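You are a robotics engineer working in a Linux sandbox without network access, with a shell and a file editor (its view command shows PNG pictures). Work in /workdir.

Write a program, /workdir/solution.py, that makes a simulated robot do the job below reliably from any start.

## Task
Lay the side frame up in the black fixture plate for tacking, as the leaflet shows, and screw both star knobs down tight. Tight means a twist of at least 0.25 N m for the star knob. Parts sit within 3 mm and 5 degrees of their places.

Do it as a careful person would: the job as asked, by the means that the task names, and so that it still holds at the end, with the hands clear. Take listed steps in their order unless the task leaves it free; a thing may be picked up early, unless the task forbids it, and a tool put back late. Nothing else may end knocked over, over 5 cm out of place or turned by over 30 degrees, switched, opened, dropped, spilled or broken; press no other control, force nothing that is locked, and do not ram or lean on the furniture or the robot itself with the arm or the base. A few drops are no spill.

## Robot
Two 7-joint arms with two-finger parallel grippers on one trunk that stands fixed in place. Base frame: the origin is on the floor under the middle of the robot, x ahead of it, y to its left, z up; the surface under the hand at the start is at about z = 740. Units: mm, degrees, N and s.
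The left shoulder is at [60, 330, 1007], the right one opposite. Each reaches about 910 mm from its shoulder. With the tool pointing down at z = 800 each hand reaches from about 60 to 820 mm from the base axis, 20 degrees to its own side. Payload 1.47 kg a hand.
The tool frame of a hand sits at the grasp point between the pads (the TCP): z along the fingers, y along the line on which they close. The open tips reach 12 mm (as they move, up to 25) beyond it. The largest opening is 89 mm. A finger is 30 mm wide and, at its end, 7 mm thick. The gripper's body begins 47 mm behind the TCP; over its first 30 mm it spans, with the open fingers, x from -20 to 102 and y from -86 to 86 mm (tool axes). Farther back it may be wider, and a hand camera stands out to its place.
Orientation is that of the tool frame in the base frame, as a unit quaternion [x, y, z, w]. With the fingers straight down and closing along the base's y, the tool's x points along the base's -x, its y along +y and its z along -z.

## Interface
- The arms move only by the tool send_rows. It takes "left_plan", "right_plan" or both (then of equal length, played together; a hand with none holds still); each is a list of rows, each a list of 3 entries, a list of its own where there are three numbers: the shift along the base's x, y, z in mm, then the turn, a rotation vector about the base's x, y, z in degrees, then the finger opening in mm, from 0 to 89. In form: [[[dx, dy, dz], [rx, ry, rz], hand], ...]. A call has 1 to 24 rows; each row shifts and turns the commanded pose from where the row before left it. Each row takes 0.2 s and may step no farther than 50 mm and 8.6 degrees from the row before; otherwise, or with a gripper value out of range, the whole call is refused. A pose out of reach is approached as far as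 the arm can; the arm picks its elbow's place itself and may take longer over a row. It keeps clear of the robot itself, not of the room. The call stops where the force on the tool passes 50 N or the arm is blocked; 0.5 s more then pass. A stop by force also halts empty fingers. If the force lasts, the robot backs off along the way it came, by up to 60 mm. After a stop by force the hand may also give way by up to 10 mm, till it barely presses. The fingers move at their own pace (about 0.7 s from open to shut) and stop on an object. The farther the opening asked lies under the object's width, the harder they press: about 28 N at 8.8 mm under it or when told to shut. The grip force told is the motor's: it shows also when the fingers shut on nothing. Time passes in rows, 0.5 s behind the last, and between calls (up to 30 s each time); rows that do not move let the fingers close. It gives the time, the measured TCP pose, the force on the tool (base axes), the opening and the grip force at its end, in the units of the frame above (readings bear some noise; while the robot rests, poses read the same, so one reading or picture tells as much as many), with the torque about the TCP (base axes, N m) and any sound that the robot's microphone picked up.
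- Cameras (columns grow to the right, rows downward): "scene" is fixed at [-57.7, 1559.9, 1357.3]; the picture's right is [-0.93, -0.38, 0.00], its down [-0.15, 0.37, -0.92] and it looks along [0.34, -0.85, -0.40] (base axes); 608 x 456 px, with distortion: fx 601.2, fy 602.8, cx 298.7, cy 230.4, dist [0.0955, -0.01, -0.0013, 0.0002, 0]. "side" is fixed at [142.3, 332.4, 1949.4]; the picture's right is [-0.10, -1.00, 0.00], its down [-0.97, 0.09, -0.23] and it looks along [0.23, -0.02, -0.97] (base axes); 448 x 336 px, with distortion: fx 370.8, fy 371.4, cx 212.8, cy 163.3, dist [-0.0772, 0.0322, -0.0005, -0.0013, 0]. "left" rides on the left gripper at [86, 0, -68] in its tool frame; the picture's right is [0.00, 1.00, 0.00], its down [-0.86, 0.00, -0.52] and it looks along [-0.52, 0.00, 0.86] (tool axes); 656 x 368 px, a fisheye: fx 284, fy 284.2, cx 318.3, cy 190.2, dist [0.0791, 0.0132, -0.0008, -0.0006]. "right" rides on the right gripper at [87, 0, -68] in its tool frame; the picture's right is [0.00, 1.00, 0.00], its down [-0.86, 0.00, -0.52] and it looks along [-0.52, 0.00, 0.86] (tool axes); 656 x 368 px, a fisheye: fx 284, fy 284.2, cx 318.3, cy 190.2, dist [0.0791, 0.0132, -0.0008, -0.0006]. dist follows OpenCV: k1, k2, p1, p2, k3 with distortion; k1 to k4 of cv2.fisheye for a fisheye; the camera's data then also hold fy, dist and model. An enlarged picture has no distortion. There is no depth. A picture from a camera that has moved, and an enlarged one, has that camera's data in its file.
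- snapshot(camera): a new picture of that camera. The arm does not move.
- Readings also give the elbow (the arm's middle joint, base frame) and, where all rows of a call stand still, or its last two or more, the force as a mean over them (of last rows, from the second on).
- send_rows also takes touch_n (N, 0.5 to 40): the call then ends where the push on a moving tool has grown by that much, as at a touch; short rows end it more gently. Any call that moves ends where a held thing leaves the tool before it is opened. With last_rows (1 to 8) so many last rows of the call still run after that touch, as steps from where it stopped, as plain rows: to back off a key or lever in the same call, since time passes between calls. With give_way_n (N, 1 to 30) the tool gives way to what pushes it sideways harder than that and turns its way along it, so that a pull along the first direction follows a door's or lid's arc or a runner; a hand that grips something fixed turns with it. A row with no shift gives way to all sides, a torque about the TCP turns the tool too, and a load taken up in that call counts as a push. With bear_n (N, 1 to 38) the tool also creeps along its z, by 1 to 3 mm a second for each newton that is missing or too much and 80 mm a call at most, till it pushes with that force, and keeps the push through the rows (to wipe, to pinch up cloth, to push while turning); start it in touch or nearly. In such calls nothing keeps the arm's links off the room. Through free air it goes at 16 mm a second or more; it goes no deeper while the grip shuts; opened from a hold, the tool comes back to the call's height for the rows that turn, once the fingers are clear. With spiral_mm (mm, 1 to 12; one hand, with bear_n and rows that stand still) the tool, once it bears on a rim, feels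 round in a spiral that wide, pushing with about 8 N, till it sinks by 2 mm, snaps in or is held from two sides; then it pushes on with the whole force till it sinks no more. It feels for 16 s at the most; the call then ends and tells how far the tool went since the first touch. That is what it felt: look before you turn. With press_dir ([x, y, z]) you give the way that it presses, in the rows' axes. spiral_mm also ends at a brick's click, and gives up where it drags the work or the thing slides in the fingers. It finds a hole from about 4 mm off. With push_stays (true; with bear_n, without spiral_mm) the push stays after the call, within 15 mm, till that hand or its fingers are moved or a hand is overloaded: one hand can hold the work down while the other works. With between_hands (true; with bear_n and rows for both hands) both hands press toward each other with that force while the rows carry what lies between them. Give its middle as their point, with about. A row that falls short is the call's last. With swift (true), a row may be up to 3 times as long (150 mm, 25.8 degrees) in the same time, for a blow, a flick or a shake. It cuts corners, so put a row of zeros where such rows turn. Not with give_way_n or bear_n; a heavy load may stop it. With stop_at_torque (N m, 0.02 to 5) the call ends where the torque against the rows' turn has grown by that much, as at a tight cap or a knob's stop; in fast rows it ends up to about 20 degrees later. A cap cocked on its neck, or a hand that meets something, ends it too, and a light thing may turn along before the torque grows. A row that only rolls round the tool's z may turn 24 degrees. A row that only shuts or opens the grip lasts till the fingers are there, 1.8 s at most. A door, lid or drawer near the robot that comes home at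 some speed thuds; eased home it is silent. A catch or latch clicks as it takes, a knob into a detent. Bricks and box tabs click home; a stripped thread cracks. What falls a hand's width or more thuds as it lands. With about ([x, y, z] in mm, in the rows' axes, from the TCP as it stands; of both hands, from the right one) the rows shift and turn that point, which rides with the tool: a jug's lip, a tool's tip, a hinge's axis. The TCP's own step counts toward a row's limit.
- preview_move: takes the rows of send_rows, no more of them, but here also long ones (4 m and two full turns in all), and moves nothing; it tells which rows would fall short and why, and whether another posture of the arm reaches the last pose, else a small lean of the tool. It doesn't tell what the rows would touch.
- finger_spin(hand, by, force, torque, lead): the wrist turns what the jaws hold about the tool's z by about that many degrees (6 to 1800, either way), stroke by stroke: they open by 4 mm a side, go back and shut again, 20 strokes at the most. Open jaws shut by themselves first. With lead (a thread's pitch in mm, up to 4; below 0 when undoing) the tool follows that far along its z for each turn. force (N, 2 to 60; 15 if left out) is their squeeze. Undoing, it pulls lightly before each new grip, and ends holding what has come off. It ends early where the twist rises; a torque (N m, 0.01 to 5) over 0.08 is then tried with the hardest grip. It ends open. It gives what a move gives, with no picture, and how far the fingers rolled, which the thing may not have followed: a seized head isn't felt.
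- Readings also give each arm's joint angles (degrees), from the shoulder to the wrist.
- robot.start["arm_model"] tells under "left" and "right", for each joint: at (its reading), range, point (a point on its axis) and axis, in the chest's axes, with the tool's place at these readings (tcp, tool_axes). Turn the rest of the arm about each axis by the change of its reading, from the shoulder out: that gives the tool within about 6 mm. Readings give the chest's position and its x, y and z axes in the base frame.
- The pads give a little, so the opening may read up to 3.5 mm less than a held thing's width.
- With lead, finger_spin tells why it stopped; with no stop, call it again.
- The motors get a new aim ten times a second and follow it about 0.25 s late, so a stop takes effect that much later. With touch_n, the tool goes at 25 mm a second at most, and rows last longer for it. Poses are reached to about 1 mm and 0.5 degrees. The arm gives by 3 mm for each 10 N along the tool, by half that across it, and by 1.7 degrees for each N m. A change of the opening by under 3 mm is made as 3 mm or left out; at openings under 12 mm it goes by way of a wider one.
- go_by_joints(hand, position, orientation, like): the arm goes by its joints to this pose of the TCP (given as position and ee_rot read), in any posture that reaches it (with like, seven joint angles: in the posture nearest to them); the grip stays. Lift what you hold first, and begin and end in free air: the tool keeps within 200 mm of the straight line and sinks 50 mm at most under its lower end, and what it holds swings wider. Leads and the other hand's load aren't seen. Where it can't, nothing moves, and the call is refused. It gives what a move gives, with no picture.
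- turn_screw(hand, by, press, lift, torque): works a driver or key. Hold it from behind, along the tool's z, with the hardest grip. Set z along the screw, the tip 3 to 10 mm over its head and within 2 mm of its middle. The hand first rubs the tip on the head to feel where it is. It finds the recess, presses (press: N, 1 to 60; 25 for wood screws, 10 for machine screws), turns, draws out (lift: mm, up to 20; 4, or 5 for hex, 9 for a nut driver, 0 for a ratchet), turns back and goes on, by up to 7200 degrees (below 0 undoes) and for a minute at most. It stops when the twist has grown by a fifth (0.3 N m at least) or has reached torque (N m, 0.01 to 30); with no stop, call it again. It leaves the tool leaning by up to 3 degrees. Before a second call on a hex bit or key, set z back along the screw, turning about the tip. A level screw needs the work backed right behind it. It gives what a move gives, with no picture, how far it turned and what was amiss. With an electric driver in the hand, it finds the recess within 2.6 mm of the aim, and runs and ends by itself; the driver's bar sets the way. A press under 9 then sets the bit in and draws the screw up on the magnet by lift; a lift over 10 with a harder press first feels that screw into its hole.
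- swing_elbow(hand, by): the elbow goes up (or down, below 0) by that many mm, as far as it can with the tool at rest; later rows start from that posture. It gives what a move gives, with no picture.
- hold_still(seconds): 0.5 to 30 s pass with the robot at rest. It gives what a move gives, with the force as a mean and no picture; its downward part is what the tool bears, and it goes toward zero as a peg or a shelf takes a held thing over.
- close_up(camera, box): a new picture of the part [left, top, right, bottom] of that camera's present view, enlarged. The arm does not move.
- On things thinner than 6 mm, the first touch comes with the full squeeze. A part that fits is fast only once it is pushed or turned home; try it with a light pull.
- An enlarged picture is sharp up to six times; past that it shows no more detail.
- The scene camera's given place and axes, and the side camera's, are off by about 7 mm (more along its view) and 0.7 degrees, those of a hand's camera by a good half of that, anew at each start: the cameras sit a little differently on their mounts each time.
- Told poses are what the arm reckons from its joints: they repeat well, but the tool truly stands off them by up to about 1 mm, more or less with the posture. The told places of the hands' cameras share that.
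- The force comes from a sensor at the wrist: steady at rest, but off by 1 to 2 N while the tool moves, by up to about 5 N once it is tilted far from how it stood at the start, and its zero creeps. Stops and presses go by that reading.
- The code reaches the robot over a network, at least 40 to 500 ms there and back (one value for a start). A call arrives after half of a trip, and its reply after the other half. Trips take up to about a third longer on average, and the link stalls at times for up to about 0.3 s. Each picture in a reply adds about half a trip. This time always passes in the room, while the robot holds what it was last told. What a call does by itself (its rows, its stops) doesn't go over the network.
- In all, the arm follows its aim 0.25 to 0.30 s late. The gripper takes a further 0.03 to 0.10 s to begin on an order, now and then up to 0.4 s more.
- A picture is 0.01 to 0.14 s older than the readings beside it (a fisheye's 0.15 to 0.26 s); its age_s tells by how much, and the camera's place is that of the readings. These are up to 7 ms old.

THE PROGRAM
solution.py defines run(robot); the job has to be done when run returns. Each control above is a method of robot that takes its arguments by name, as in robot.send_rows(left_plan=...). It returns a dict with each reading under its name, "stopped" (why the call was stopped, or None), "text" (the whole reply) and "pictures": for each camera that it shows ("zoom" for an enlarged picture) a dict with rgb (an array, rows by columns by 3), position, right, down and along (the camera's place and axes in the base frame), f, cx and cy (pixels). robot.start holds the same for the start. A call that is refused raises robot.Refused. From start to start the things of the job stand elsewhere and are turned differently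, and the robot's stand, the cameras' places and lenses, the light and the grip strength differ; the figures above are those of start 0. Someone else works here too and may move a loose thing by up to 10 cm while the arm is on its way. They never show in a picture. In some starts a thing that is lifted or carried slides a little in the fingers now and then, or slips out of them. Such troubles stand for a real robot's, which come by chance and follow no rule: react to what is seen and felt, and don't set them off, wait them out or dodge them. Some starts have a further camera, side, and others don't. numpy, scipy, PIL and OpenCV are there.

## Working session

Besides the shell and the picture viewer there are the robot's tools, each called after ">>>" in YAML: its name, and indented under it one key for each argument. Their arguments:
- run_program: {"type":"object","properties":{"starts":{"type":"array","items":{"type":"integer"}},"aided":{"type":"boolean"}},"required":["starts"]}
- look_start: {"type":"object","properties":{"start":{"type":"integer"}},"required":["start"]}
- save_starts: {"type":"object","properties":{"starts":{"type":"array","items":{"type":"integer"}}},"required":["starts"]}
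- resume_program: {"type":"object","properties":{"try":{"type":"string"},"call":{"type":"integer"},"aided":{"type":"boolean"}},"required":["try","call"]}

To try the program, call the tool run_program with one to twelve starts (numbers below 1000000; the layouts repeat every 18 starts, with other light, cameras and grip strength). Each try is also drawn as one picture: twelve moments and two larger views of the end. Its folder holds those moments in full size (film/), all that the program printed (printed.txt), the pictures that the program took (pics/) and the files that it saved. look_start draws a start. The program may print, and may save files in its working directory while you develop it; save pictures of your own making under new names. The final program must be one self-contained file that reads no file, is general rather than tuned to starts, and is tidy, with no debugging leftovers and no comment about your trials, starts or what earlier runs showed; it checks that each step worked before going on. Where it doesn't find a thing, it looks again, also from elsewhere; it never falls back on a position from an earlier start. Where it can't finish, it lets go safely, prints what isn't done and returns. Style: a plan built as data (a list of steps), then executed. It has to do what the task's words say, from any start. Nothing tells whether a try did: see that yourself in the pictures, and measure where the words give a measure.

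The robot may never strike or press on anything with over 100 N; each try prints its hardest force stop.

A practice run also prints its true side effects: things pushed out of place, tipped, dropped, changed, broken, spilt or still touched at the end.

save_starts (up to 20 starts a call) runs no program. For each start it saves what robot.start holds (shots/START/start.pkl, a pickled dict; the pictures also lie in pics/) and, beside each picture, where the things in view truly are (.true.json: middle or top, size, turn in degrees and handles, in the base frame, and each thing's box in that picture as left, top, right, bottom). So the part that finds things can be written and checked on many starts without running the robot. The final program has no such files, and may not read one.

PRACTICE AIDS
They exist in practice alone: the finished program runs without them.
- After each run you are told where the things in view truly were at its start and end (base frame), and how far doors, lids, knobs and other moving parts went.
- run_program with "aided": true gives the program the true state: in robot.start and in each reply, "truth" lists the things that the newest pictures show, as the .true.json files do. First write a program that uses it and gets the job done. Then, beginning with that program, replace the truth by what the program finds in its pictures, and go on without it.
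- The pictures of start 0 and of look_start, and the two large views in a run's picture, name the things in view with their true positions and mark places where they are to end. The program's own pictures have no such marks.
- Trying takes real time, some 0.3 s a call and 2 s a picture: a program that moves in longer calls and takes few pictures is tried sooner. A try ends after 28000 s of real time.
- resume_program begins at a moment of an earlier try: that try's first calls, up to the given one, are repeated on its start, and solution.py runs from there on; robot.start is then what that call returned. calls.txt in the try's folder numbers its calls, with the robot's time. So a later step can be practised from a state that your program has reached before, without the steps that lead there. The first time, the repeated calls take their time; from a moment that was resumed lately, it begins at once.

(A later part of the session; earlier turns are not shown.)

>>> run_program:
  starts: [111,112,113,114,115,116]
  aided: true

```text
start 111: the program ran to its end; ended at 1213 s after 613 calls; force stops 0; side effects: none; picture: runs/029_start111/film.png
truly, at the start (base frame, mm): locating pin middle [510.0, -71.0, 782.0], turned 91.0 degrees; corner gusset middle [387.0, 535.0, 751.0], turned -93.0 degrees; locating pin middle [767.0, -119.0, 782.0], turned -139.0 degrees; corner gusset middle [491.0, 490.0, 751.0], turned -86.0 degrees; locating pin middle [703.0, 37.0, 782.0], turned -73.0 degrees; corner gusset middle [619.0, 504.0, 751.0], turned 155.0 degrees; locating pin middle [625.0, -222.0, 782.0], turned 130.0 degrees; corner gusset middle [359.0, 243.0, 751.0], turned -135.0 degrees; short cross tube middle [368.0, -16.0, 760.0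], turned 0.0 degrees; short cross tube middle [415.0, -80.0, 760.0], turned 0.0 degrees; short cross tube middle [467.0, -141.0, 760.0], turned 2.0 degrees; drilled rail middle [505.0, 610.0, 760.0], turned 0.0 degrees; clamp bar middle [528.0, 33.0, 747.0], turned 178.0 degrees; thrust collar middle [342.0, 344.0, 746.0], turned -85.0 degrees; drilled rail middle [539.0, 732.0, 760.0], turned 10.0 degrees; clamp bar middle [572.0, -80.0, 747.0], turned -90.0 degrees
truly, at the end (base frame, mm): locating pin middle [635.0, 390.0, 789.0], turned 135.0 degrees; corner gusset middle [614.0, 371.0, 824.0], turned 0.0 degrees; locating pin middle [475.0, 109.0, 789.0], turned -105.0 degrees; corner gusset middle [494.0, 129.0, 824.0], turned 179.0 degrees; locating pin middle [635.0, 110.0, 789.0], turned -75.0 degrees; corner gusset middle [494.0, 370.0, 824.0], turned 90.0 degrees; locating pin middle [475.0, 389.0, 789.0], turned -135.0 degrees; corner gusset middle [615.0, 131.0, 824.0], turned -90.0 degrees; short cross tube middle [554.0, 390.0, 793.0], turned 0.0 degrees; short cross tube middle [556.0, 250.0, 793.0], turned 0.0 degrees; short cross tube middle [554.0, 110.0, 793.0], turned 0.0 degrees; drilled rail middle [474.0, 249.0, 793.0], turned -90.0 degrees; clamp bar middle [556.0, 189.0, 820.0], turned -179.0 degrees; thrust collar middle [555.0, 312.0, 833.0], turned -84.0 degrees; drilled rail middle [635.0, 250.0, 793.0], turned -90.0 degrees; clamp bar middle [555.0, 313.0, 820.0], turned 0.0 degrees

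start 112: the program ran to its end; ended at 1584 s after 723 calls; force stops 0; side effects: none; picture: runs/029_start112/film.png
truly, at the start (base frame, mm): locating pin middle [641.0, -264.0, 782.0], turned -43.0 degrees; corner gusset middle [420.0, 524.0, 751.0], turned -101.0 degrees; locating pin middle [608.0, -214.0, 782.0], turned 115.0 degrees; corner gusset middle [738.0, 506.0, 751.0], turned 175.0 degrees; locating pin middle [551.0, 34.0, 782.0], turned 96.0 degrees; corner gusset middle [606.0, 513.0, 751.0], turned 61.0 degrees; locating pin middle [732.0, 71.0, 782.0], turned 175.0 degrees; corner gusset middle [410.0, 278.0, 751.0], turned -76.0 degrees; short cross tube middle [450.0, -14.0, 760.0], turned 1.0 degrees; short cross tube middle [489.0, -89.0, 760.0], turned 0.0 degrees; short cross tube middle [519.0, -193.0, 760.0], turned -111.0 degrees; drilled rail middle [569.0, 612.0, 760.0], turned -1.0 degrees; clamp bar middle [797.0, -103.0, 747.0], turned -50.0 degrees; thrust collar middle [744.0, 292.0, 746.0], turned -99.0 degrees; drilled rail middle [567.0, 731.0, 760.0], turned 6.0 degrees; clamp bar middle [633.0, -89.0, 747.0], turned -88.0 degrees
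truly, at the end (base frame, mm): locating pin middle [525.0, 111.0, 789.0], turned -15.0 degrees; corner gusset middle [666.0, 131.0, 824.0], turned -90.0 degrees; locating pin middle [525.0, 391.0, 789.0], turned 135.0 degrees; corner gusset middle [546.0, 370.0, 824.0], turned 90.0 degrees; locating pin middle [685.0, 391.0, 789.0], turned 135.0 degrees; corner gusset middle [666.0, 370.0, 824.0], turned 0.0 degrees; locating pin middle [685.0, 111.0, 789.0], turned 165.0 degrees; corner gusset middle [546.0, 130.0, 824.0], turned 180.0 degrees; short cross tube middle [606.0, 391.0, 793.0], turned 0.0 degrees; short cross tube middle [606.0, 250.0, 793.0], turned 0.0 degrees; short cross tube middle [606.0, 110.0, 793.0], turned 0.0 degrees; drilled rail middle [686.0, 251.0, 793.0], turned -90.0 degrees; clamp bar middle [605.0, 188.0, 820.0], turned 0.0 degrees; thrust collar middle [606.0, 188.0, 833.0], turned -123.0 degrees; drilled rail middle [525.0, 251.0, 793.0], turned -90.0 degrees; clamp bar middle [606.0, 312.0, 820.0], turned 0.0 degrees
pin (80, 140): the pin slipped out of the fingers
gusset (80, -140): the gusset slipped out of the fingers
collar (0, 62): the collar slipped out of the fingers
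star knob (0, -62): the star knob has not caught its thread
star knob (0, -62): the star knob is not in its place

start 113: the program ran to its end; ended at 1657 s after 770 calls; force stops 0; side effects: none; picture: runs/029_start113/film.png
truly, at the start (base frame, mm): locating pin middle [687.0, 105.0, 782.0], turned 22.0 degrees; corner gusset middle [389.0, 351.0, 751.0], turned 10.0 degrees; locating pin middle [383.0, 56.0, 782.0], turned -106.0 degrees; corner gusset middle [508.0, 400.0, 751.0], turned -109.0 degrees; locating pin middle [403.0, -255.0, 782.0], turned -71.0 degrees; corner gusset middle [620.0, 421.0, 751.0], turned -88.0 degrees; locating pin middle [506.0, -146.0, 782.0], turned 171.0 degrees; corner gusset middle [374.0, 136.0, 751.0], turned 169.0 degrees; short cross tube middle [428.0, -383.0, 760.0], turned -119.0 degrees; short cross tube middle [399.0, -97.0, 760.0], turned -4.0 degrees; short cross tube middle [742.0, -332.0, 760.0], turned -177.0 degrees; drilled rail middle [469.0, 508.0, 760.0], turned -2.0 degrees; clamp bar middle [325.0, -245.0, 747.0], turned -93.0 degrees; thrust collar middle [311.0, 301.0, 746.0], turned 113.0 degrees; drilled rail middle [492.0, 600.0, 760.0], turned 178.0 degrees; clamp bar middle [572.0, -219.0, 747.0], turned -90.0 degrees
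truly, at the end (base frame, mm): locating pin middle [475.0, 290.0, 789.0], turned 44.0 degrees; corner gusset middle [614.0, 270.0, 824.0], turned 0.0 degrees; locating pin middle [635.0, 10.0, 789.0], turned -91.0 degrees; corner gusset middle [615.0, 29.0, 824.0], turned -90.0 degrees; locating pin middle [475.0, 10.0, 789.0], turned 9.0 degrees; corner gusset middle [495.0, 29.0, 824.0], turned -180.0 degrees; locating pin middle [635.0, 290.0, 789.0], turned -140.0 degrees; corner gusset middle [495.0, 271.0, 824.0], turned 90.0 degrees; short cross tube middle [554.0, 10.0, 793.0], turned 0.0 degrees; short cross tube middle [555.0, 290.0, 793.0], turned 0.0 degrees; short cross tube middle [555.0, 150.0, 793.0], turned -180.0 degrees; drilled rail middle [635.0, 150.0, 793.0], turned -90.0 degrees; clamp bar middle [554.0, 211.0, 820.0], turned 0.0 degrees; thrust collar middle [555.0, 212.0, 833.0], turned 112.0 degrees; drilled rail middle [475.0, 150.0, 793.0], turned 90.0 degrees; clamp bar middle [556.0, 87.0, 820.0], turned 0.0 degrees
pin (80, 140): the pin is not in its place
pin (80, 140): the fingers did not shut on the pin
gusset (80, -140): the gusset slipped out of the fingers

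start 114: the program ran to its end; ended at 1574 s after 753 calls; force stops 0; side effects: none; picture: runs/029_start114/film.png
truly, at the start (base frame, mm): locating pin middle [589.0, 112.0, 782.0], turned -92.0 degrees; corner gusset middle [265.0, 488.0, 751.0], turned -33.0 degrees; locating pin middle [411.0, -275.0, 782.0], turned 119.0 degrees; corner gusset middle [391.0, 506.0, 751.0], turned -74.0 degrees; locating pin middle [554.0, 26.0, 782.0], turned 60.0 degrees; corner gusset middle [585.0, 496.0, 751.0], turned 178.0 degrees; locating pin middle [580.0, -233.0, 782.0], turned 95.0 degrees; corner gusset middle [279.0, 247.0, 751.0], turned -131.0 degrees; short cross tube middle [282.0, -7.0, 760.0], turned -5.0 degrees; short cross tube middle [314.0, -129.0, 760.0], turned 9.0 degrees; short cross tube middle [321.0, -227.0, 760.0], turned 141.0 degrees; drilled rail middle [402.0, 602.0, 760.0], turned 1.0 degrees; clamp bar middle [423.0, -88.0, 747.0], turned -95.0 degrees; thrust collar middle [486.0, 520.0, 746.0], turned 107.0 degrees; drilled rail middle [447.0, 785.0, 760.0], turned 139.0 degrees; clamp bar middle [469.0, -86.0, 747.0], turned -90.0 degrees
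truly, at the end (base frame, mm): locating pin middle [375.0, 390.0, 789.0], turned 157.0 degrees; corner gusset middle [395.0, 371.0, 824.0], turned 90.0 degrees; locating pin middle [535.0, 390.0, 789.0], turned 178.0 degrees; corner gusset middle [515.0, 371.0, 824.0], turned 0.0 degrees; locating pin middle [535.0, 110.0, 789.0], turned 59.0 degrees; corner gusset middle [515.0, 131.0, 824.0], turned -90.0 degrees; locating pin middle [375.0, 110.0, 789.0], turned 107.0 degrees; corner gusset middle [396.0, 131.0, 824.0], turned -180.0 degrees; short cross tube middle [455.0, 110.0, 793.0], turned 0.0 degrees; short cross tube middle [456.0, 250.0, 793.0], turned 0.0 degrees; short cross tube middle [455.0, 391.0, 793.0], turned 180.0 degrees; drilled rail middle [535.0, 250.0, 793.0], turned -90.0 degrees; clamp bar middle [455.0, 189.0, 820.0], turned 0.0 degrees; thrust collar middle [455.0, 311.0, 833.0], turned 75.0 degrees; drilled rail middle [375.0, 251.0, 793.0], turned 90.0 degrees; clamp bar middle [455.0, 313.0, 820.0], turned 0.0 degrees
pin (-80, 140): the pin is not in its place
cross tube (0, 0): the fingers met something on their way to the cross tube
cross tube (0, 0): something near the cross tube has been moved

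start 115: the program ran to its end; ended at 1603 s after 747 calls; force stops 0; side effects: none; picture: runs/029_start115/film.png
truly, at the start (base frame, mm): locating pin middle [607.0, -104.0, 782.0], turned -140.0 degrees; corner gusset middle [276.0, 517.0, 751.0], turned 77.0 degrees; locating pin middle [498.0, -71.0, 782.0], turned 20.0 degrees; corner gusset middle [380.0, 529.0, 751.0], turned -91.0 degrees; locating pin middle [230.0, -216.0, 782.0], turned 137.0 degrees; corner gusset middle [557.0, 497.0, 751.0], turned -142.0 degrees; locating pin middle [473.0, -174.0, 782.0], turned -130.0 degrees; corner gusset middle [266.0, 259.0, 751.0], turned 2.0 degrees; short cross tube middle [323.0, -20.0, 760.0], turned 7.0 degrees; short cross tube middle [281.0, -146.0, 760.0], turned 9.0 degrees; short cross tube middle [375.0, -271.0, 760.0], turned 167.0 degrees; drilled rail middle [397.0, 608.0, 760.0], turned 0.0 degrees; clamp bar middle [419.0, -64.0, 747.0], turned -93.0 degrees; thrust collar middle [227.0, 400.0, 746.0], turned 128.0 degrees; drilled rail middle [448.0, 726.0, 760.0], turned -1.0 degrees; clamp bar middle [622.0, 35.0, 747.0], turned -91.0 degrees
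truly, at the end (base frame, mm): locating pin middle [375.0, 111.0, 789.0], turned -140.0 degrees; corner gusset middle [515.0, 369.0, 824.0], turned 0.0 degrees; locating pin middle [535.0, 110.0, 789.0], turned 37.0 degrees; corner gusset middle [515.0, 130.0, 824.0], turned -90.0 degrees; locating pin middle [535.0, 390.0, 789.0], turned -141.0 degrees; corner gusset middle [394.0, 370.0, 824.0], turned 90.0 degrees; locating pin middle [374.0, 390.0, 789.0], turned -70.0 degrees; corner gusset middle [395.0, 131.0, 824.0], turned -180.0 degrees; short cross tube middle [454.0, 250.0, 793.0], turned 0.0 degrees; short cross tube middle [455.0, 110.0, 793.0], turned 0.0 degrees; short cross tube middle [455.0, 390.0, 793.0], turned -180.0 degrees; drilled rail middle [535.0, 249.0, 793.0], turned -90.0 degrees; clamp bar middle [455.0, 312.0, 820.0], turned 0.0 degrees; thrust collar middle [454.0, 189.0, 833.0], turned 100.0 degrees; drilled rail middle [374.0, 250.0, 793.0], turned -90.0 degrees; clamp bar middle [455.0, 188.0, 820.0], turned 0.0 degrees
cross tube (0, 0): something near the cross tube has been moved
cross tube (0, -140): the cross tube slipped out of the fingers
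star knob (0, 62): the star knob is no longer where it was
star knob (0, 62): the star knob slipped out of the fingers

start 116: the program ran to its end; ended at 1426 s after 702 calls; force stops 0; side effects: none; picture: runs/029_start116/film.png
truly, at the start (base frame, mm): locating pin middle [656.0, -193.0, 782.0], turned -115.0 degrees; corner gusset middle [381.0, 414.0, 751.0], turned -111.0 degrees; locating pin middle [569.0, -50.0, 782.0], turned -14.0 degrees; corner gusset middle [491.0, 460.0, 751.0], turned -93.0 degrees; locating pin middle [616.0, -18.0, 782.0], turned 52.0 degrees; corner gusset middle [602.0, 454.0, 751.0], turned -83.0 degrees; locating pin middle [691.0, 22.0, 782.0], turned -54.0 degrees; corner gusset middle [358.0, 194.0, 751.0], turned -48.0 degrees; short cross tube middle [391.0, -47.0, 760.0], turned 27.0 degrees; short cross tube middle [398.0, -163.0, 760.0], turned -15.0 degrees; short cross tube middle [424.0, -254.0, 760.0], turned 19.0 degrees; drilled rail middle [505.0, 560.0, 760.0], turned 0.0 degrees; clamp bar middle [522.0, -111.0, 747.0], turned -89.0 degrees; thrust collar middle [386.0, 284.0, 746.0], turned 95.0 degrees; drilled rail middle [471.0, 738.0, 760.0], turned -43.0 degrees; clamp bar middle [675.0, -264.0, 747.0], turned 11.0 degrees
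truly, at the end (base frame, mm): locating pin middle [475.0, 61.0, 789.0], turned -80.0 degrees; corner gusset middle [615.0, 81.0, 824.0], turned -90.0 degrees; locating pin middle [635.0, 61.0, 789.0], turned 1.0 degrees; corner gusset middle [495.0, 320.0, 824.0], turned 89.0 degrees; locating pin middle [635.0, 341.0, 789.0], turned 75.0 degrees; corner gusset middle [495.0, 80.0, 824.0], turned 180.0 degrees; locating pin middle [475.0, 340.0, 789.0], turned -23.0 degrees; corner gusset middle [616.0, 320.0, 824.0], turned 0.0 degrees; short cross tube middle [554.0, 200.0, 793.0], turned 0.0 degrees; short cross tube middle [556.0, 340.0, 793.0], turned 0.0 degrees; short cross tube middle [554.0, 60.0, 793.0], turned 0.0 degrees; drilled rail middle [635.0, 201.0, 793.0], turned -90.0 degrees; clamp bar middle [556.0, 262.0, 820.0], turned 0.0 degrees; thrust collar middle [555.0, 138.0, 833.0], turned 80.0 degrees; drilled rail middle [475.0, 201.0, 793.0], turned -90.0 degrees; clamp bar middle [556.0, 139.0, 820.0], turned 0.0 degrees
rail (80, 0): something near the rail has been moved
star knob (0, 62): the star knob has not caught its thread
star knob (0, 62): the star knob is not in its place
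star knob (0, 62): the star knob is no longer where it was
star knob (0, 62): the star knob has not caught its thread
star knob (0, 62): the star knob is not in its place
```

```bash
cd /workdir; ls; ls runs | tail -20; cat sm.sh tr.sh seg.sh; wc -l src/*
```

```text
build.sh
dev.py
ed.py
m0.py
m1.py
m2.py
m3.py
m4.py
mont.py
pics
runs
seg.sh
shots
sm.sh
solution.py
src
start0
t1.py
t10.py
t11.py
t12.py
t13.py
t14.py
t15.py
t16.py
t17.py
t18.py
t19.py
t2.py
t20.py
t21.py
t22.py
t23.py
t24.py
t25.py
t26.py
t27.py
t28.py
t29.py
t3.py
t30.py
t31.py
t32.py
t33.py
t34.py
t35.py
t36.py
t37.py
t38.py
t39.py
t4.py
t5.py
t6.py
t7.py
t8.py
t9.py
tmp
tr.py
tr.sh
tv.py
x1.py
x2.py
x3.py
x4.py
x5.py
x6.py
xlib.py
025_start48
025_start53
028_start100
028_start101
028_start102
028_start103
028_start104
028_start105
028_start106
028_start107
028_start108
028_start109
028_start110
028_start111
029_start111
029_start112
029_start113
029_start114
029_start115
029_start116
#!/bin/bash
# summary of runs: screw results, caught tests, troubles
cd /workdir
for r in "$@"; do t=$r/trace.txt; echo "$(basename $r): $(grep -B1 SCREW $t | grep -o 'M \[[^]]*\]\|SCREW.*' | sed 's/M \[.*, \([-0-9.]*\)\]/Mz \1/; s/\(\.[0-9]\)[0-9]\{3,\}/\1/' | tr '\n' ' ') $(grep -h 'CAUGHT\|CRASH\|Traceback' $t | tr '\n' ' ') $(grep -h 'LOWER.*False' $t | grep -v knob | sed 's/LOWER //; s/ False off//' | cut -c1-48 | tr '\n' ';')"; done
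#!/bin/bash
# tr.sh RUN [from [to]]: events of a run by call number
grep -v '    \. \|VIEW\|\[\] \[\]$\|FIT sight\|LOWER.*True' runs/$1/trace.txt | awk -F'[|\\]]' -v a=${2:-0} -v b=${3:-99999} '$2>=a && $2<=b' | sed 's/  */ /g; s/\[ /[/g; s/ (the readings.*//' | cut -c1-${4:-190}
#!/bin/bash
# seg.sh run from to : trace lines between call numbers
awk -F'[][|]' -v a=$2 -v b=$3 '$3>=a && $3<=b' runs/$1/trace.txt | grep -v "SPY" | sed 's/  */ /g; s/stopped in row//; s/(left hand)://; s/the force on the tool changed.*/TOUCH/; s/the torque grew.*/TORQUE/' | cut -c1-${4:-150}
   117 src/a_geom.py
   162 src/b_parts.py
   291 src/c_view.py
    91 src/d_kin.py
   330 src/e_hand.py
    99 src/f_tipped.py
    79 src/g_bench.py
   236 src/h_plan.py
   474 src/i_job.py
   153 src/z_debug.py
  2032 total
```

```bash
cd /workdir; ./sm.sh runs/029* 2>&1 | cut -c1-220 | head -120
```

```text
029_start111: Mz -0.13 SCREW 52 -1.7 Mz -0.35 SCREW 43 -1.6   [495|244] cross tube [-1.12 -0.2  36.   -0.    0;[822|413] clamp bar [ 0.09  0.08 27.56 -0.11 -0.;
029_start112: Mz -0.04 SCREW 57 -0.4 Mz -0.25 SCREW 52 -0.4   [600|264] cross tube [-0.24  0.49 38.29 -0.    0;[941|421] clamp bar [-0.97  0.48 39.82 -0.23  0.;[1131|508] collar [ 0.35 -0.12 19.62  0.19 -0.17;
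029_start113: Mz -0.19 SCREW 57 1.8 Mz -0.3 SCREW 49 0.0  [160|63] CAUGHT False [179|68] CAUGHT False [191|77] CAUGHT False [215|82] CAUGHT False [224|88] CAUGHT False  [160|63] pin [ 0.45 -0.26 21.    0.34  0.11  0.2;[1
029_start114: Mz -0.23 SCREW 42 -1.8 Mz -0.25 SCREW 46 -1.8  [261|119] CAUGHT False [274|124] CAUGHT False [286|133] CAUGHT False  [261|119] pin [-0.61  0.53 52.2  -0.1   0.13 -0.;[274|124] pin [ 6.71  3.07 45.7   0.    
029_start115: Mz -0.42 SCREW 48 1.8 Mz -0.11 SCREW 46 0.4   
029_start116: Mz -0.36 SCREW 47 1.7 Mz -0.25 SCREW 48 -0.3   
```

```bash
cd /workdir; cat src/i_job.py
```

```text
# ---------------------------------------------------------------- the job

# Where the cameras look, in the plate's frame: x, y, yaw from the arm's bearing, tilt.
CALIBRATION = {
    "left": [(60, 130, 310, 0), (-60, 130, 220, 10), (0, 0, 180, 31), (-60, -130, 140, 10), (60, -130, 50, 0)],
    "right": [(50, -140, 310, 0), (-60, 0, 200, 25), (-60, -140, 140, 10), (0, -60, 50, 0)]}
# Points of the bench to look at, in the plate's frame; the right hand takes their mirror images.
SURVEY = [(-170, 150), (-120, 480), (140, 430)]
SECOND_SURVEY = [(120, 100), (-200, 0), (-200, 320), (0, 300), (-150, 620), (100, 620), (280, 330)]
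# The sides from which a missing part is looked for: yaw from the arm's bearing, tilt.
FROM_AFAR = [(290, 20), (180, 31), (70, 20)]
FROM_NEAR = [(60, 0), (180, 31), (180, 0), (300, 0)]
# Where parts are set down: least and most distance from the shoulder, least distance from the bench's edges.
# The first zone is for tipped parts, which call for a tilted hand.
ZONES = [(340, 540, 80), (290, 640, 50), (270, 715, 20)]
PATIENCE = 5000  # seconds, after which no further search is begun


class Scout:
    """Finds things with the hand cameras, and keeps the list of them."""

    def __init__(self, robot):
        self.left, self.right = self.hands = [Hand(robot, "left"), Hand(robot, "right")]
        self.working = self.right
        self.bench = Bench(self.hands)
        self.plates = {}  # the plate's pose as each hand reckons it

    def use(self, hand):
        """Only one hand at a time is over the middle of the bench."""
        if self.working is not hand:
            self.working.park(self.bench.relief())
            self.working = hand
        return hand

    def look_down(self, hand, point, away, twist=180, tilt=31):
        yaw = hand.chain.polar(np.array(point))[0] + twist
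        return self.use(hand).look_at(point, away, self.bench.relief(), yaw, tilt)

    def find_plate(self):
        """Looks for the plate till a view shows all three seats, so that one pose plainly stands out."""
        for x, y in ((500, 230), (550, 50), (500, 430), (400, 150)):
            views = [self.look_down(self.left, [x, y, BENCH], 460, 270)]
            peaks = candidates(views, PLATE, Chart([x - 300, y - 350], [x + 300, y + 350], 3))
            if peaks and peaks[0][0] > 1.2 * max([0.4] + [score for score, _ in peaks[1:]]):
                return fit(views, PLATE.edges, peaks[0][1], [14, 14, 0, 0, 0, 3]), views
        raise Trouble("the fixture plate was not found")

    def find_leaflet(self, views, guess):
        """Its foot tells the line on which it stands, and the green beside it tells where on that line."""
        def green(pose):
            points = apply(pose @ SHEET, list(product(range(10, 80, 10), range(-210, 211, 5), [0])))
            return sum(look_up(view, view.clear * view.mask("green"), points).sum() for view in views)

        chart = Chart(guess[:2, 3] - [55, 550], guess[:2, 3] + [230, 550], 3)
        feet = [fit(views, LEAFLET.edges, pose, [10, 25, 0, 0, 0, 3])
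                for _, pose in candidates(views, LEAFLET, chart)[:4]]
        foot = max(feet, key=lambda pose: support(views, LEAFLET.edges, pose)[0], default=guess)
        return min((foot @ frame(y=y) for y in range(-200, 201, 4)), key=green)

    def survey(self):
        """Finds the plate, calibrates both hand cameras on it and lists all that stands on the bench."""
        for hand in self.hands:
            hand.straighten(self.bench.relief())
        pose, first = self.find_plate()
        plate, leaflet, seen = Thing(PLATE, pose), Thing(LEAFLET, frame(170) @ pose), []
        self.bench.fixed += [plate, leaflet]
        for hand, views in ((self.left, first), (self.right, [])):
            views += [self.look_down(hand, apply(plate.pose, [x, y, 25]), 250, twist, tilt)
                      for x, y, twist, tilt in CALIBRATION[hand.side]]
            self.plates[hand], hand.mount = calibrate(views, plate.pose)
            if support(views, PLATE.edges, self.plates[hand])[0] < 0.5:
                raise Trouble(f"the {hand.side} camera's pictures of the plate do not agree")
            plate.pose = self.plates[self.left]
            seen += views + [self.look_down(hand, apply(plate.pose, [x, y * hand.chain.sense, 0]), 450)
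                             for x, y in SURVEY]
        self.bench.map_outline(seen, plate.pose)
        leaflet.pose = self.find_leaflet(seen, leaflet.pose)
        self.bench.fixed += self.bench.find(seen, RACK, 1)
        self.take_stock(seen)
        self.search(fallen=False)

    def loose(self, part):
        return [thing for thing in self.bench.loose if thing.shape is part.shape]

    def missing(self):
        """How many parts of each kind are not accounted for."""
        shapes = [thing.shape for thing in self.bench.fixed + self.bench.loose]
        counts = {part.shape: count - shapes.count(part.shape) for part, count in STOCK.items()}
        return {shape: count for shape, count in counts.items() if count}

    def strays(self):
        return [thing for thing in self.bench.loose if thing.tipped]

    def take_stock(self, views):
        """Lists the missing parts that these views show standing on the bench."""
        for shape, count in self.missing().items():
            self.bench.loose += self.bench.find(views, shape, count)

    def nearest_hand(self, point):
        return min(self.hands, key=lambda hand: abs(hand.chain.polar(point)[1] - 450) - 150 * (hand is self.working))

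    def look_round(self, hand, point, away, sides):
        """Views of the point from several sides; the list of the things that stand there is brought up to date."""
        views = []
        for twist, tilt in sides:
            with suppress(Trouble):
                views.append(self.look_down(hand, point, away, twist, tilt))
        if len(views) < 2:
            raise Trouble(f"the {hand.side} hand cannot look round there")
        self.bench.strike_off(views)
        self.take_stock(views)
        return views

    def identify(self, shape, spot):
        """Looks closely at something strange, and lists it if it is a thing of this shape."""
        views = self.look_round(self.nearest_hand(spot), spot, 230 + shape.radius, FROM_NEAR)
        thing = shape in self.missing() and self.bench.find_fallen(views, shape, spot)
        if thing:
            self.bench.loose.append(thing)

    def search(self, fallen=True):
        """Looks for the missing parts where they were last, and then all over the bench.

        It breaks off at a part that has fallen, since that may lie on the others.
        """
        bench, visited, strays = self.bench, [], self.strays()
        stops = [(self.nearest_hand(lead), np.r_[lead[:2], BENCH]) for lead in bench.leads[::-1]]
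        stops += [(hand, apply(self.plates[self.left], [x, y * hand.chain.sense, 0]))
                  for hand in sorted(self.hands, key=lambda hand: hand is not self.working)
                  for x, y in SECOND_SURVEY + SURVEY]
        for hand, point in stops:
            if not self.missing() or self.strays() != strays or self.working.time > PATIENCE:
                break
            with suppress(Trouble):
                views = self.look_round(hand, point, 370, FROM_AFAR)
                for shape in 2 * list(self.missing()) if fallen else ():
                    if shape in self.missing() and self.strays() == strays:
                        spot = bench.strange_spot(views, shape, point, [at for seen, at in visited if seen is shape])
                        if spot is not None:
                            visited.append((shape, spot))
                            self.identify(shape, spot)
        if not self.missing() or self.strays() == strays:
            bench.leads.clear()

    def refit(self, view, thing, shift):
        pose = confirm(view, thing, shift)
        if pose is None:
            self.bench.forget(thing)
            raise Lost(f"the {thing.shape.name} is no longer where it was", thing.pose)
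        thing.pose = pose

    def inspect(self, move):
        """Looks at a thing and its neighbours from above before reaching for it."""
        thing, shape = move.thing, move.thing.shape
        view = self.use(move.hand).look_at(apply(thing.pose, [0, 0, shape.level]), 200 + 0.55 * shape.radius,
                                           self.bench.relief(), heading(thing.pose @ move.reach))
        self.refit(view, thing, 5)
        if self.bench.strike_off([view]):
            raise Trouble(f"something near the {shape.name} has been moved")

    def sight(self, hand, shape, seat):
        """The pose of the part that lies on or about this seat, or None."""
        for (turn, tilt), spread in zip(((0, 20), (90, 5), (-90, 5)), (4, 8, 12)):
            view = hand.look_at(apply(seat, [0, 0, shape.level]), 190 + 0.55 * shape.radius, self.bench.relief(),
                                heading(hand.pose) + turn, tilt)
            pose = fit([view], shape.edges, seat, leeway(shape, spread))
            if support([view], shape.edges, pose)[0] > 0.42:
                return pose
        return None


class Planner(Scout):
    """Chooses what to take next, with which hand and how."""

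    def move_to(self, thing, seats_for, step=None):
        relief = self.bench.relief(without=[thing])
        moves = [best_move(hand, thing, seats_for(hand), relief, step) for hand in self.hands]
        return cheapest(move and replace(move, cost=move.cost + 8 * (move.hand is self.right)) for move in moves)

    def direct_move(self, step, thing):
        if thing.tipped or thing.shape is not step.part.shape:
            return None
        return self.move_to(thing, lambda hand: alike(thing.shape, self.plates[hand] @ step.place), step)

    def built(self, steps):
        return [Thing(step.part.shape, self.plates[self.left] @ step.place) for step in steps]

    def free_seats(self, hand, thing):
        """Free places on the bench where this hand can take the thing with ease, the nearest first."""
        part, relief = HANDLING[thing.shape], self.bench.relief(adding=self.built(PLAN))
        points, grip = cloud(part.shape.solids) + [0, 0, 16], part.grips[0][1]
        spots = [frame(x, y, BENCH) for x, y in product(range(200, 860, 25), range(-500, 950, 25))]
        spots = sorted((spot for spot in spots if relief.lift(apply(spot, [[0, 0, 16]])) < 0),
                       key=lambda spot: apart(spot, thing.pose))
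        for near, far, margin in ZONES[not thing.tipped:]:
            seats = (spot @ frame(yaw=yaw) for spot in spots if near < hand.chain.polar(spot[:3, 3])[1] < far
                     for yaw in range(0, 360, 15 if part is RAILS else 30))
            seats = list(islice((
                seat for seat in seats if relief.lift(apply(seat, points)) < 0
                and all(within(self.bench.outline, corner) > margin for corner in apply(seat, part.shape.corners))
                and finger_room(part, seat @ grip, relief)[0] == 0 and can_work_at(hand, seat @ grip, relief)), 200))
            if len(seats) > 10:
                break
        return seats

    def aside_move(self, thing):
        """Sets a thing down where the left hand takes it with ease; a tipped one is first turned upright."""
        seats = lru_cache(lambda hand: self.free_seats(hand, thing))
        move = self.move_to(thing, lambda hand: seats(hand if thing.tipped else self.left))
        return cost_of(move) > DRAG and self.drag_move(thing) or move and replace(move, cost=move.cost + DETOUR)

    def drag_move(self, thing):
        """Slides a thing that the fingers cannot get round to where they can; a standing pin would topple."""
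        if thing.shape is PIN and lean(thing.pose) < 30:
            return None
        moves = (move for hand in self.hands for move in drags(hand, thing, self.bench.relief(without=[thing])))
        move = cheapest(replace(move, cost=move.cost + self.ease(replace(thing, pose=move.seat), [thing]))
                        for move in islice(moves, 30))
        return move if cost_of(move) < np.inf else None

    def ease(self, thing, without=(), adding=()):
        """The cost of taking the thing, if the bench were so changed."""
        relief = self.bench.relief([thing, *without], adding)
        return min(cost_of(next(picks(hand, thing, relief), None)) for hand in self.hands)

    def hemmed_in_later(self, step):
        """A part that is easy to take now, but will not be once the frame stands beside it."""
        plate = apply(self.plates[self.left], PLATE.solids[0][:4])[:, :2]
        for thing in self.bench.loose:
            earlier = list(takewhile(lambda other: other.part.shape is not thing.shape, PLAN))
            near = max(within(plate, corner) for corner in apply(thing.pose, thing.shape.corners)) > -45
            if near and step in earlier and not thing.tipped:
                gone = [other for other in self.bench.loose if other.shape in {done.part.shape for done in earlier}]
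                later = self.ease(thing, gone, self.built(earlier))
                if later > AWKWARD and self.ease(thing) < min(later - DETOUR, 2 * AWKWARD):
                    return thing
        return None

    def clearing_moves(self, thing):
        """Moves that set aside a neighbour of the thing, each with the cost of taking the thing afterwards."""
        for other in self.bench.loose:
            if 0 < apart(other.pose, thing.pose) < other.shape.radius + thing.shape.radius + 40:
                after = self.ease(thing, [other])
                move = after < self.ease(thing) - DETOUR and self.aside_move(other)
                if move:
                    yield replace(move, cost=move.cost + after)

    def choose(self, step, things):
        """The move that takes one of the things to the step's place, or else prepares that."""
        move = cheapest(self.direct_move(step, thing) for thing in things)
        if cost_of(move) > AWKWARD:
            movable = [thing for thing in things if not thing.set_aside or not move and self.ease(thing) > AWKWARD]
            move = cheapest([move] + [self.aside_move(thing) for thing in movable])
        if cost_of(move) > AWKWARD + DETOUR:
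            move = cheapest([move] + [other for thing in things for other in self.clearing_moves(thing)])
        return move

    def next_move(self, step):
        """Strays come first, then what the frame would hem in, then the step's own part."""
        move = self.choose(step, self.strays())
        hemmed_in = not move and self.hemmed_in_later(step)
        return move or hemmed_in and self.aside_move(hemmed_in) or self.choose(step, self.loose(step.part))


class Job(Planner):
    """Carries the steps out."""

    def __init__(self, robot):
        super().__init__(robot)
        self.placed = {}   # for each step the thing in its place, and the hand that put it there
        self.home = set()  # the steps whose part was felt to be down, or tight

    def pick(self, move):
        hand, thing, relief = self.use(move.hand), move.thing, self.bench.relief()
        hand.snags.append(thing.pose @ move.reach)
        near = backed_off(thing.pose @ move.reach)
        rise = max(30, relief.lift(apply(near, hand_cloud(Hand.WIDE, move.opening))))
        hand.travel(raised(near, rise), relief)
        if not thing.tipped:
            self.refit(hand.look(), thing, 4)
        goal = thing.pose @ move.reach
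        hand.move(raised(backed_off(goal), rise))
        hand.set_fingers(move.opening)
        hand.feel([backed_off(goal), goal], 8)
        if hand.pose[2, 3] > goal[2, 3] + 3:
            if thing.tipped:
                self.bench.forget(thing)
            raise Lost(f"the fingers met something on their way to the {thing.shape.name}", goal)
        hand.settle(goal)
        self.bench.forget(thing)
        tare = hand.moment
        hand.grasp(move.part, goal, move.grip)
        if move.part is RAILS and move.step:
            hand.weigh(tare)

    def drag(self, move):
        """Slides the thing under the fingertips; where it has ended is then looked up anew."""
        hand, start, relief = self.use(move.hand), move.thing.pose @ move.reach, self.bench.relief()
        hand.travel(raised(start, max(30, relief.lift(apply(start, hand_cloud(Hand.WIDE, move.opening))))), relief)
        hand.set_fingers(move.opening)
        hand.feel([raised(start, -15)], 3)
        self.bench.lose(move.thing)
        goal = move.seat @ inverse(move.thing.pose) @ hand.pose
        hand.send(hand.line(hand.pose, goal, 6), bear_n=6, press_dir=[0, 0, -1])
        hand.rise(self.bench.relief(adding=[move.thing, replace(move.thing, pose=move.seat)]))

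    def put(self, hand, seat):
        """Brings the held part over its seat and feels it home."""
        part = hand.part
        hand.travel(hand.holding_at(raised(seat, part.entry + part.slack + 22)), self.bench.relief())
        for _ in range(4):
            over = hand.holding_at(raised(seat, part.entry + 10))
            hand.feel([over], 6)
            hand.settle(over)
            if hand.lower(seat) or part is KNOBS:
                return
            if part is TUBES:  # one end has caught on a rail
                seat = seat @ frame(-1.5 * np.sign(hand.bearing_side() @ seat[:3, 0]))
            else:
                hand.feel_round()
                if hand.lower(seat):
                    return
            hand.move(raised(hand.pose, 14), 10)
        hand.wary += min(part.shape.radius, 60)  # it may have swung in the fingers
        raise Trouble(f"the {part.shape.name} did not go home")

    def lay(self, hand, seat, release):
        """Sets the held part down on the bench."""
        shape = hand.part.shape
        hand.travel(hand.holding_at(raised(seat, hand.part.slack + 35)), self.bench.relief())
        hand.feel([hand.holding_at(raised(seat, -10))], 5, 3)
        if lean(seat) < 1:
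            self.bench.loose.append(Thing(shape, seat, set_aside=True))
        else:
            self.bench.leads.append(seat[:3, 3])
        hand.release(release)
        hand.done()
        if abs(hand.pose[2, 1]) > 0.3:  # a finger is under the part
            hand.move(hand.pose @ frame(z=-30), 6)
        hand.rise(self.bench.relief(adding=[Thing(shape, seat)]))

    def seat_of(self, step, hand):
        """Where the step's part is to end, as this hand reckons it."""
        return self.plates[hand] @ raised(step.place, -step.travel)

    def book(self, step, hand):
        """Lists the step's part as being in its place."""
        self.bench.fixed.append(Thing(step.part.shape, self.seat_of(step, hand)))
        self.placed[step] = self.bench.fixed[-1], hand

    def let_go(self, move):
        """Leaves the held part in its place; a knob is first screwed down."""
        hand, step = move.hand, move.step
        self.book(step, hand)
        if step.travel:
            hand.screw_down((self.seat_of(step, hand) @ move.grip)[2, 3], step.travel)
        self.home.add(step)
        hand.release(move.release)
        hand.done()
        hand.rise(self.bench.relief())

    def deliver(self, move):
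        """Takes the thing and brings it to its seat."""
        hand = move.hand
        self.pick(move)
        hand.rise(self.bench.relief())
        if not move.step:
            self.lay(hand, move.seat, move.release)
            return
        try:
            self.put(hand, move.seat)
        except Trouble:
            if apart(hand.pose, move.seat @ move.grip) < 12:  # this part or a lost one may have dropped into the place
                self.book(move.step, hand)
            raise
        self.let_go(move)

    def fetch(self, step):
        """Makes one move towards having the step's part in its place."""
        if self.bench.leads or not self.loose(step.part):
            self.search()
        move = self.next_move(step)
        if move and not move.thing.tipped:
            self.inspect(move)
            move = self.choose(step, [move.thing]) if move.step else self.aside_move(move.thing)
        if not move:
            for thing in self.strays():
                self.bench.lose(thing)
            raise Trouble(f"no {step.part.shape.name} can be taken")
        if move.part:
            self.deliver(move)
        else:
            self.drag(move)

    def check(self, step):
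        """Tells whether the part sits in its place; if it lies askew or was not felt home, it is set right."""
        thing, hand = self.placed[step]
        if step.travel and step in self.home:  # the twist has told already
            return True
        shape, seat, move = thing.shape, self.seat_of(step, hand), None
        seen = self.sight(self.use(hand), shape, seat)
        if seen is not None:
            turned = abs(heading(inverse(seat) @ seen)) if shape.period > 60 else 0
            if step in self.home and apart(seen, seat) < 2.6 and turned < 3.5:
                return True
            thing.pose = raised(seen, step.travel / 2)
            moves = picks(hand, thing, self.bench.relief(without=[thing]), centred=bool(step.travel))
            move = len(hand.snags) < 5 and next(moves, None)
        self.home.discard(step)
        if not move:
            self.bench.forget(self.placed.pop(step)[0])
            raise Lost(f"the {shape.name} is not in its place", seat)
        self.pick(move)
        if not step.travel:
            seats = alike(shape, seat if shape.period else seen)
            seat = min(seats, key=lambda pose: distance(pose, hand.pose @ hand.held))
            hand.feel([hand.holding_at(seat)], 10, 1)
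            hand.lower(seat)
        self.let_go(replace(move, step=step, release=move.opening))
        return False

    def set_down(self, hand):
        """Lays what the hand holds on a free place of the bench."""
        part, grip, relief = hand.part, inverse(hand.held), self.bench.relief()
        _, _, rest = min(part.grips, key=lambda known: distance(known[1], grip))
        hand.rise(relief)
        for place in self.free_seats(hand, Thing(part.shape, hand.pose @ hand.held)):
            crowding, release = finger_room(part, raised(place @ rest @ grip, 6), relief)
            if crowding < DETOUR and can_work_at(hand, place @ rest @ grip, relief):
                self.lay(hand, place @ rest, release)
                return
        raise Trouble(f"there is no place to set the {part.shape.name} down")

    def free_hand(self):
        hand = self.working
        if hand.part:
            self.set_down(hand)
        elif hand.opening < hand.gap - 3:
            hand.release(min(hand.gap + 11, Hand.WIDE))
        hand.rise(self.bench.relief())

    def carry_out(self, step):
        for _ in range(14):
            try:
                self.free_hand()
                if step not in self.placed:
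                    self.fetch(step)
                if step in self.placed and self.check(step):
                    return
            except Trouble as trouble:
                print(f"{step}: {trouble}")
                if isinstance(trouble, Lost):
                    self.bench.leads.append(trouble.where)
        raise Trouble(f"too many tries at the {step}")

    def stand_clear(self):
        with suppress(Trouble):
            self.free_hand()
        with suppress(Trouble):
            self.working.park(self.bench.relief())


def run(robot):
    job, steps = Job(robot), PLAN + LOOK_OVER
    try:
        job.survey()
        while steps:
            job.carry_out(steps[0])
            steps = steps[1:]
    except Trouble as trouble:
        print(f"Stopped: {trouble}. Not done:", ", ".join(map(str, dict.fromkeys(steps))))
    job.stand_clear()
```

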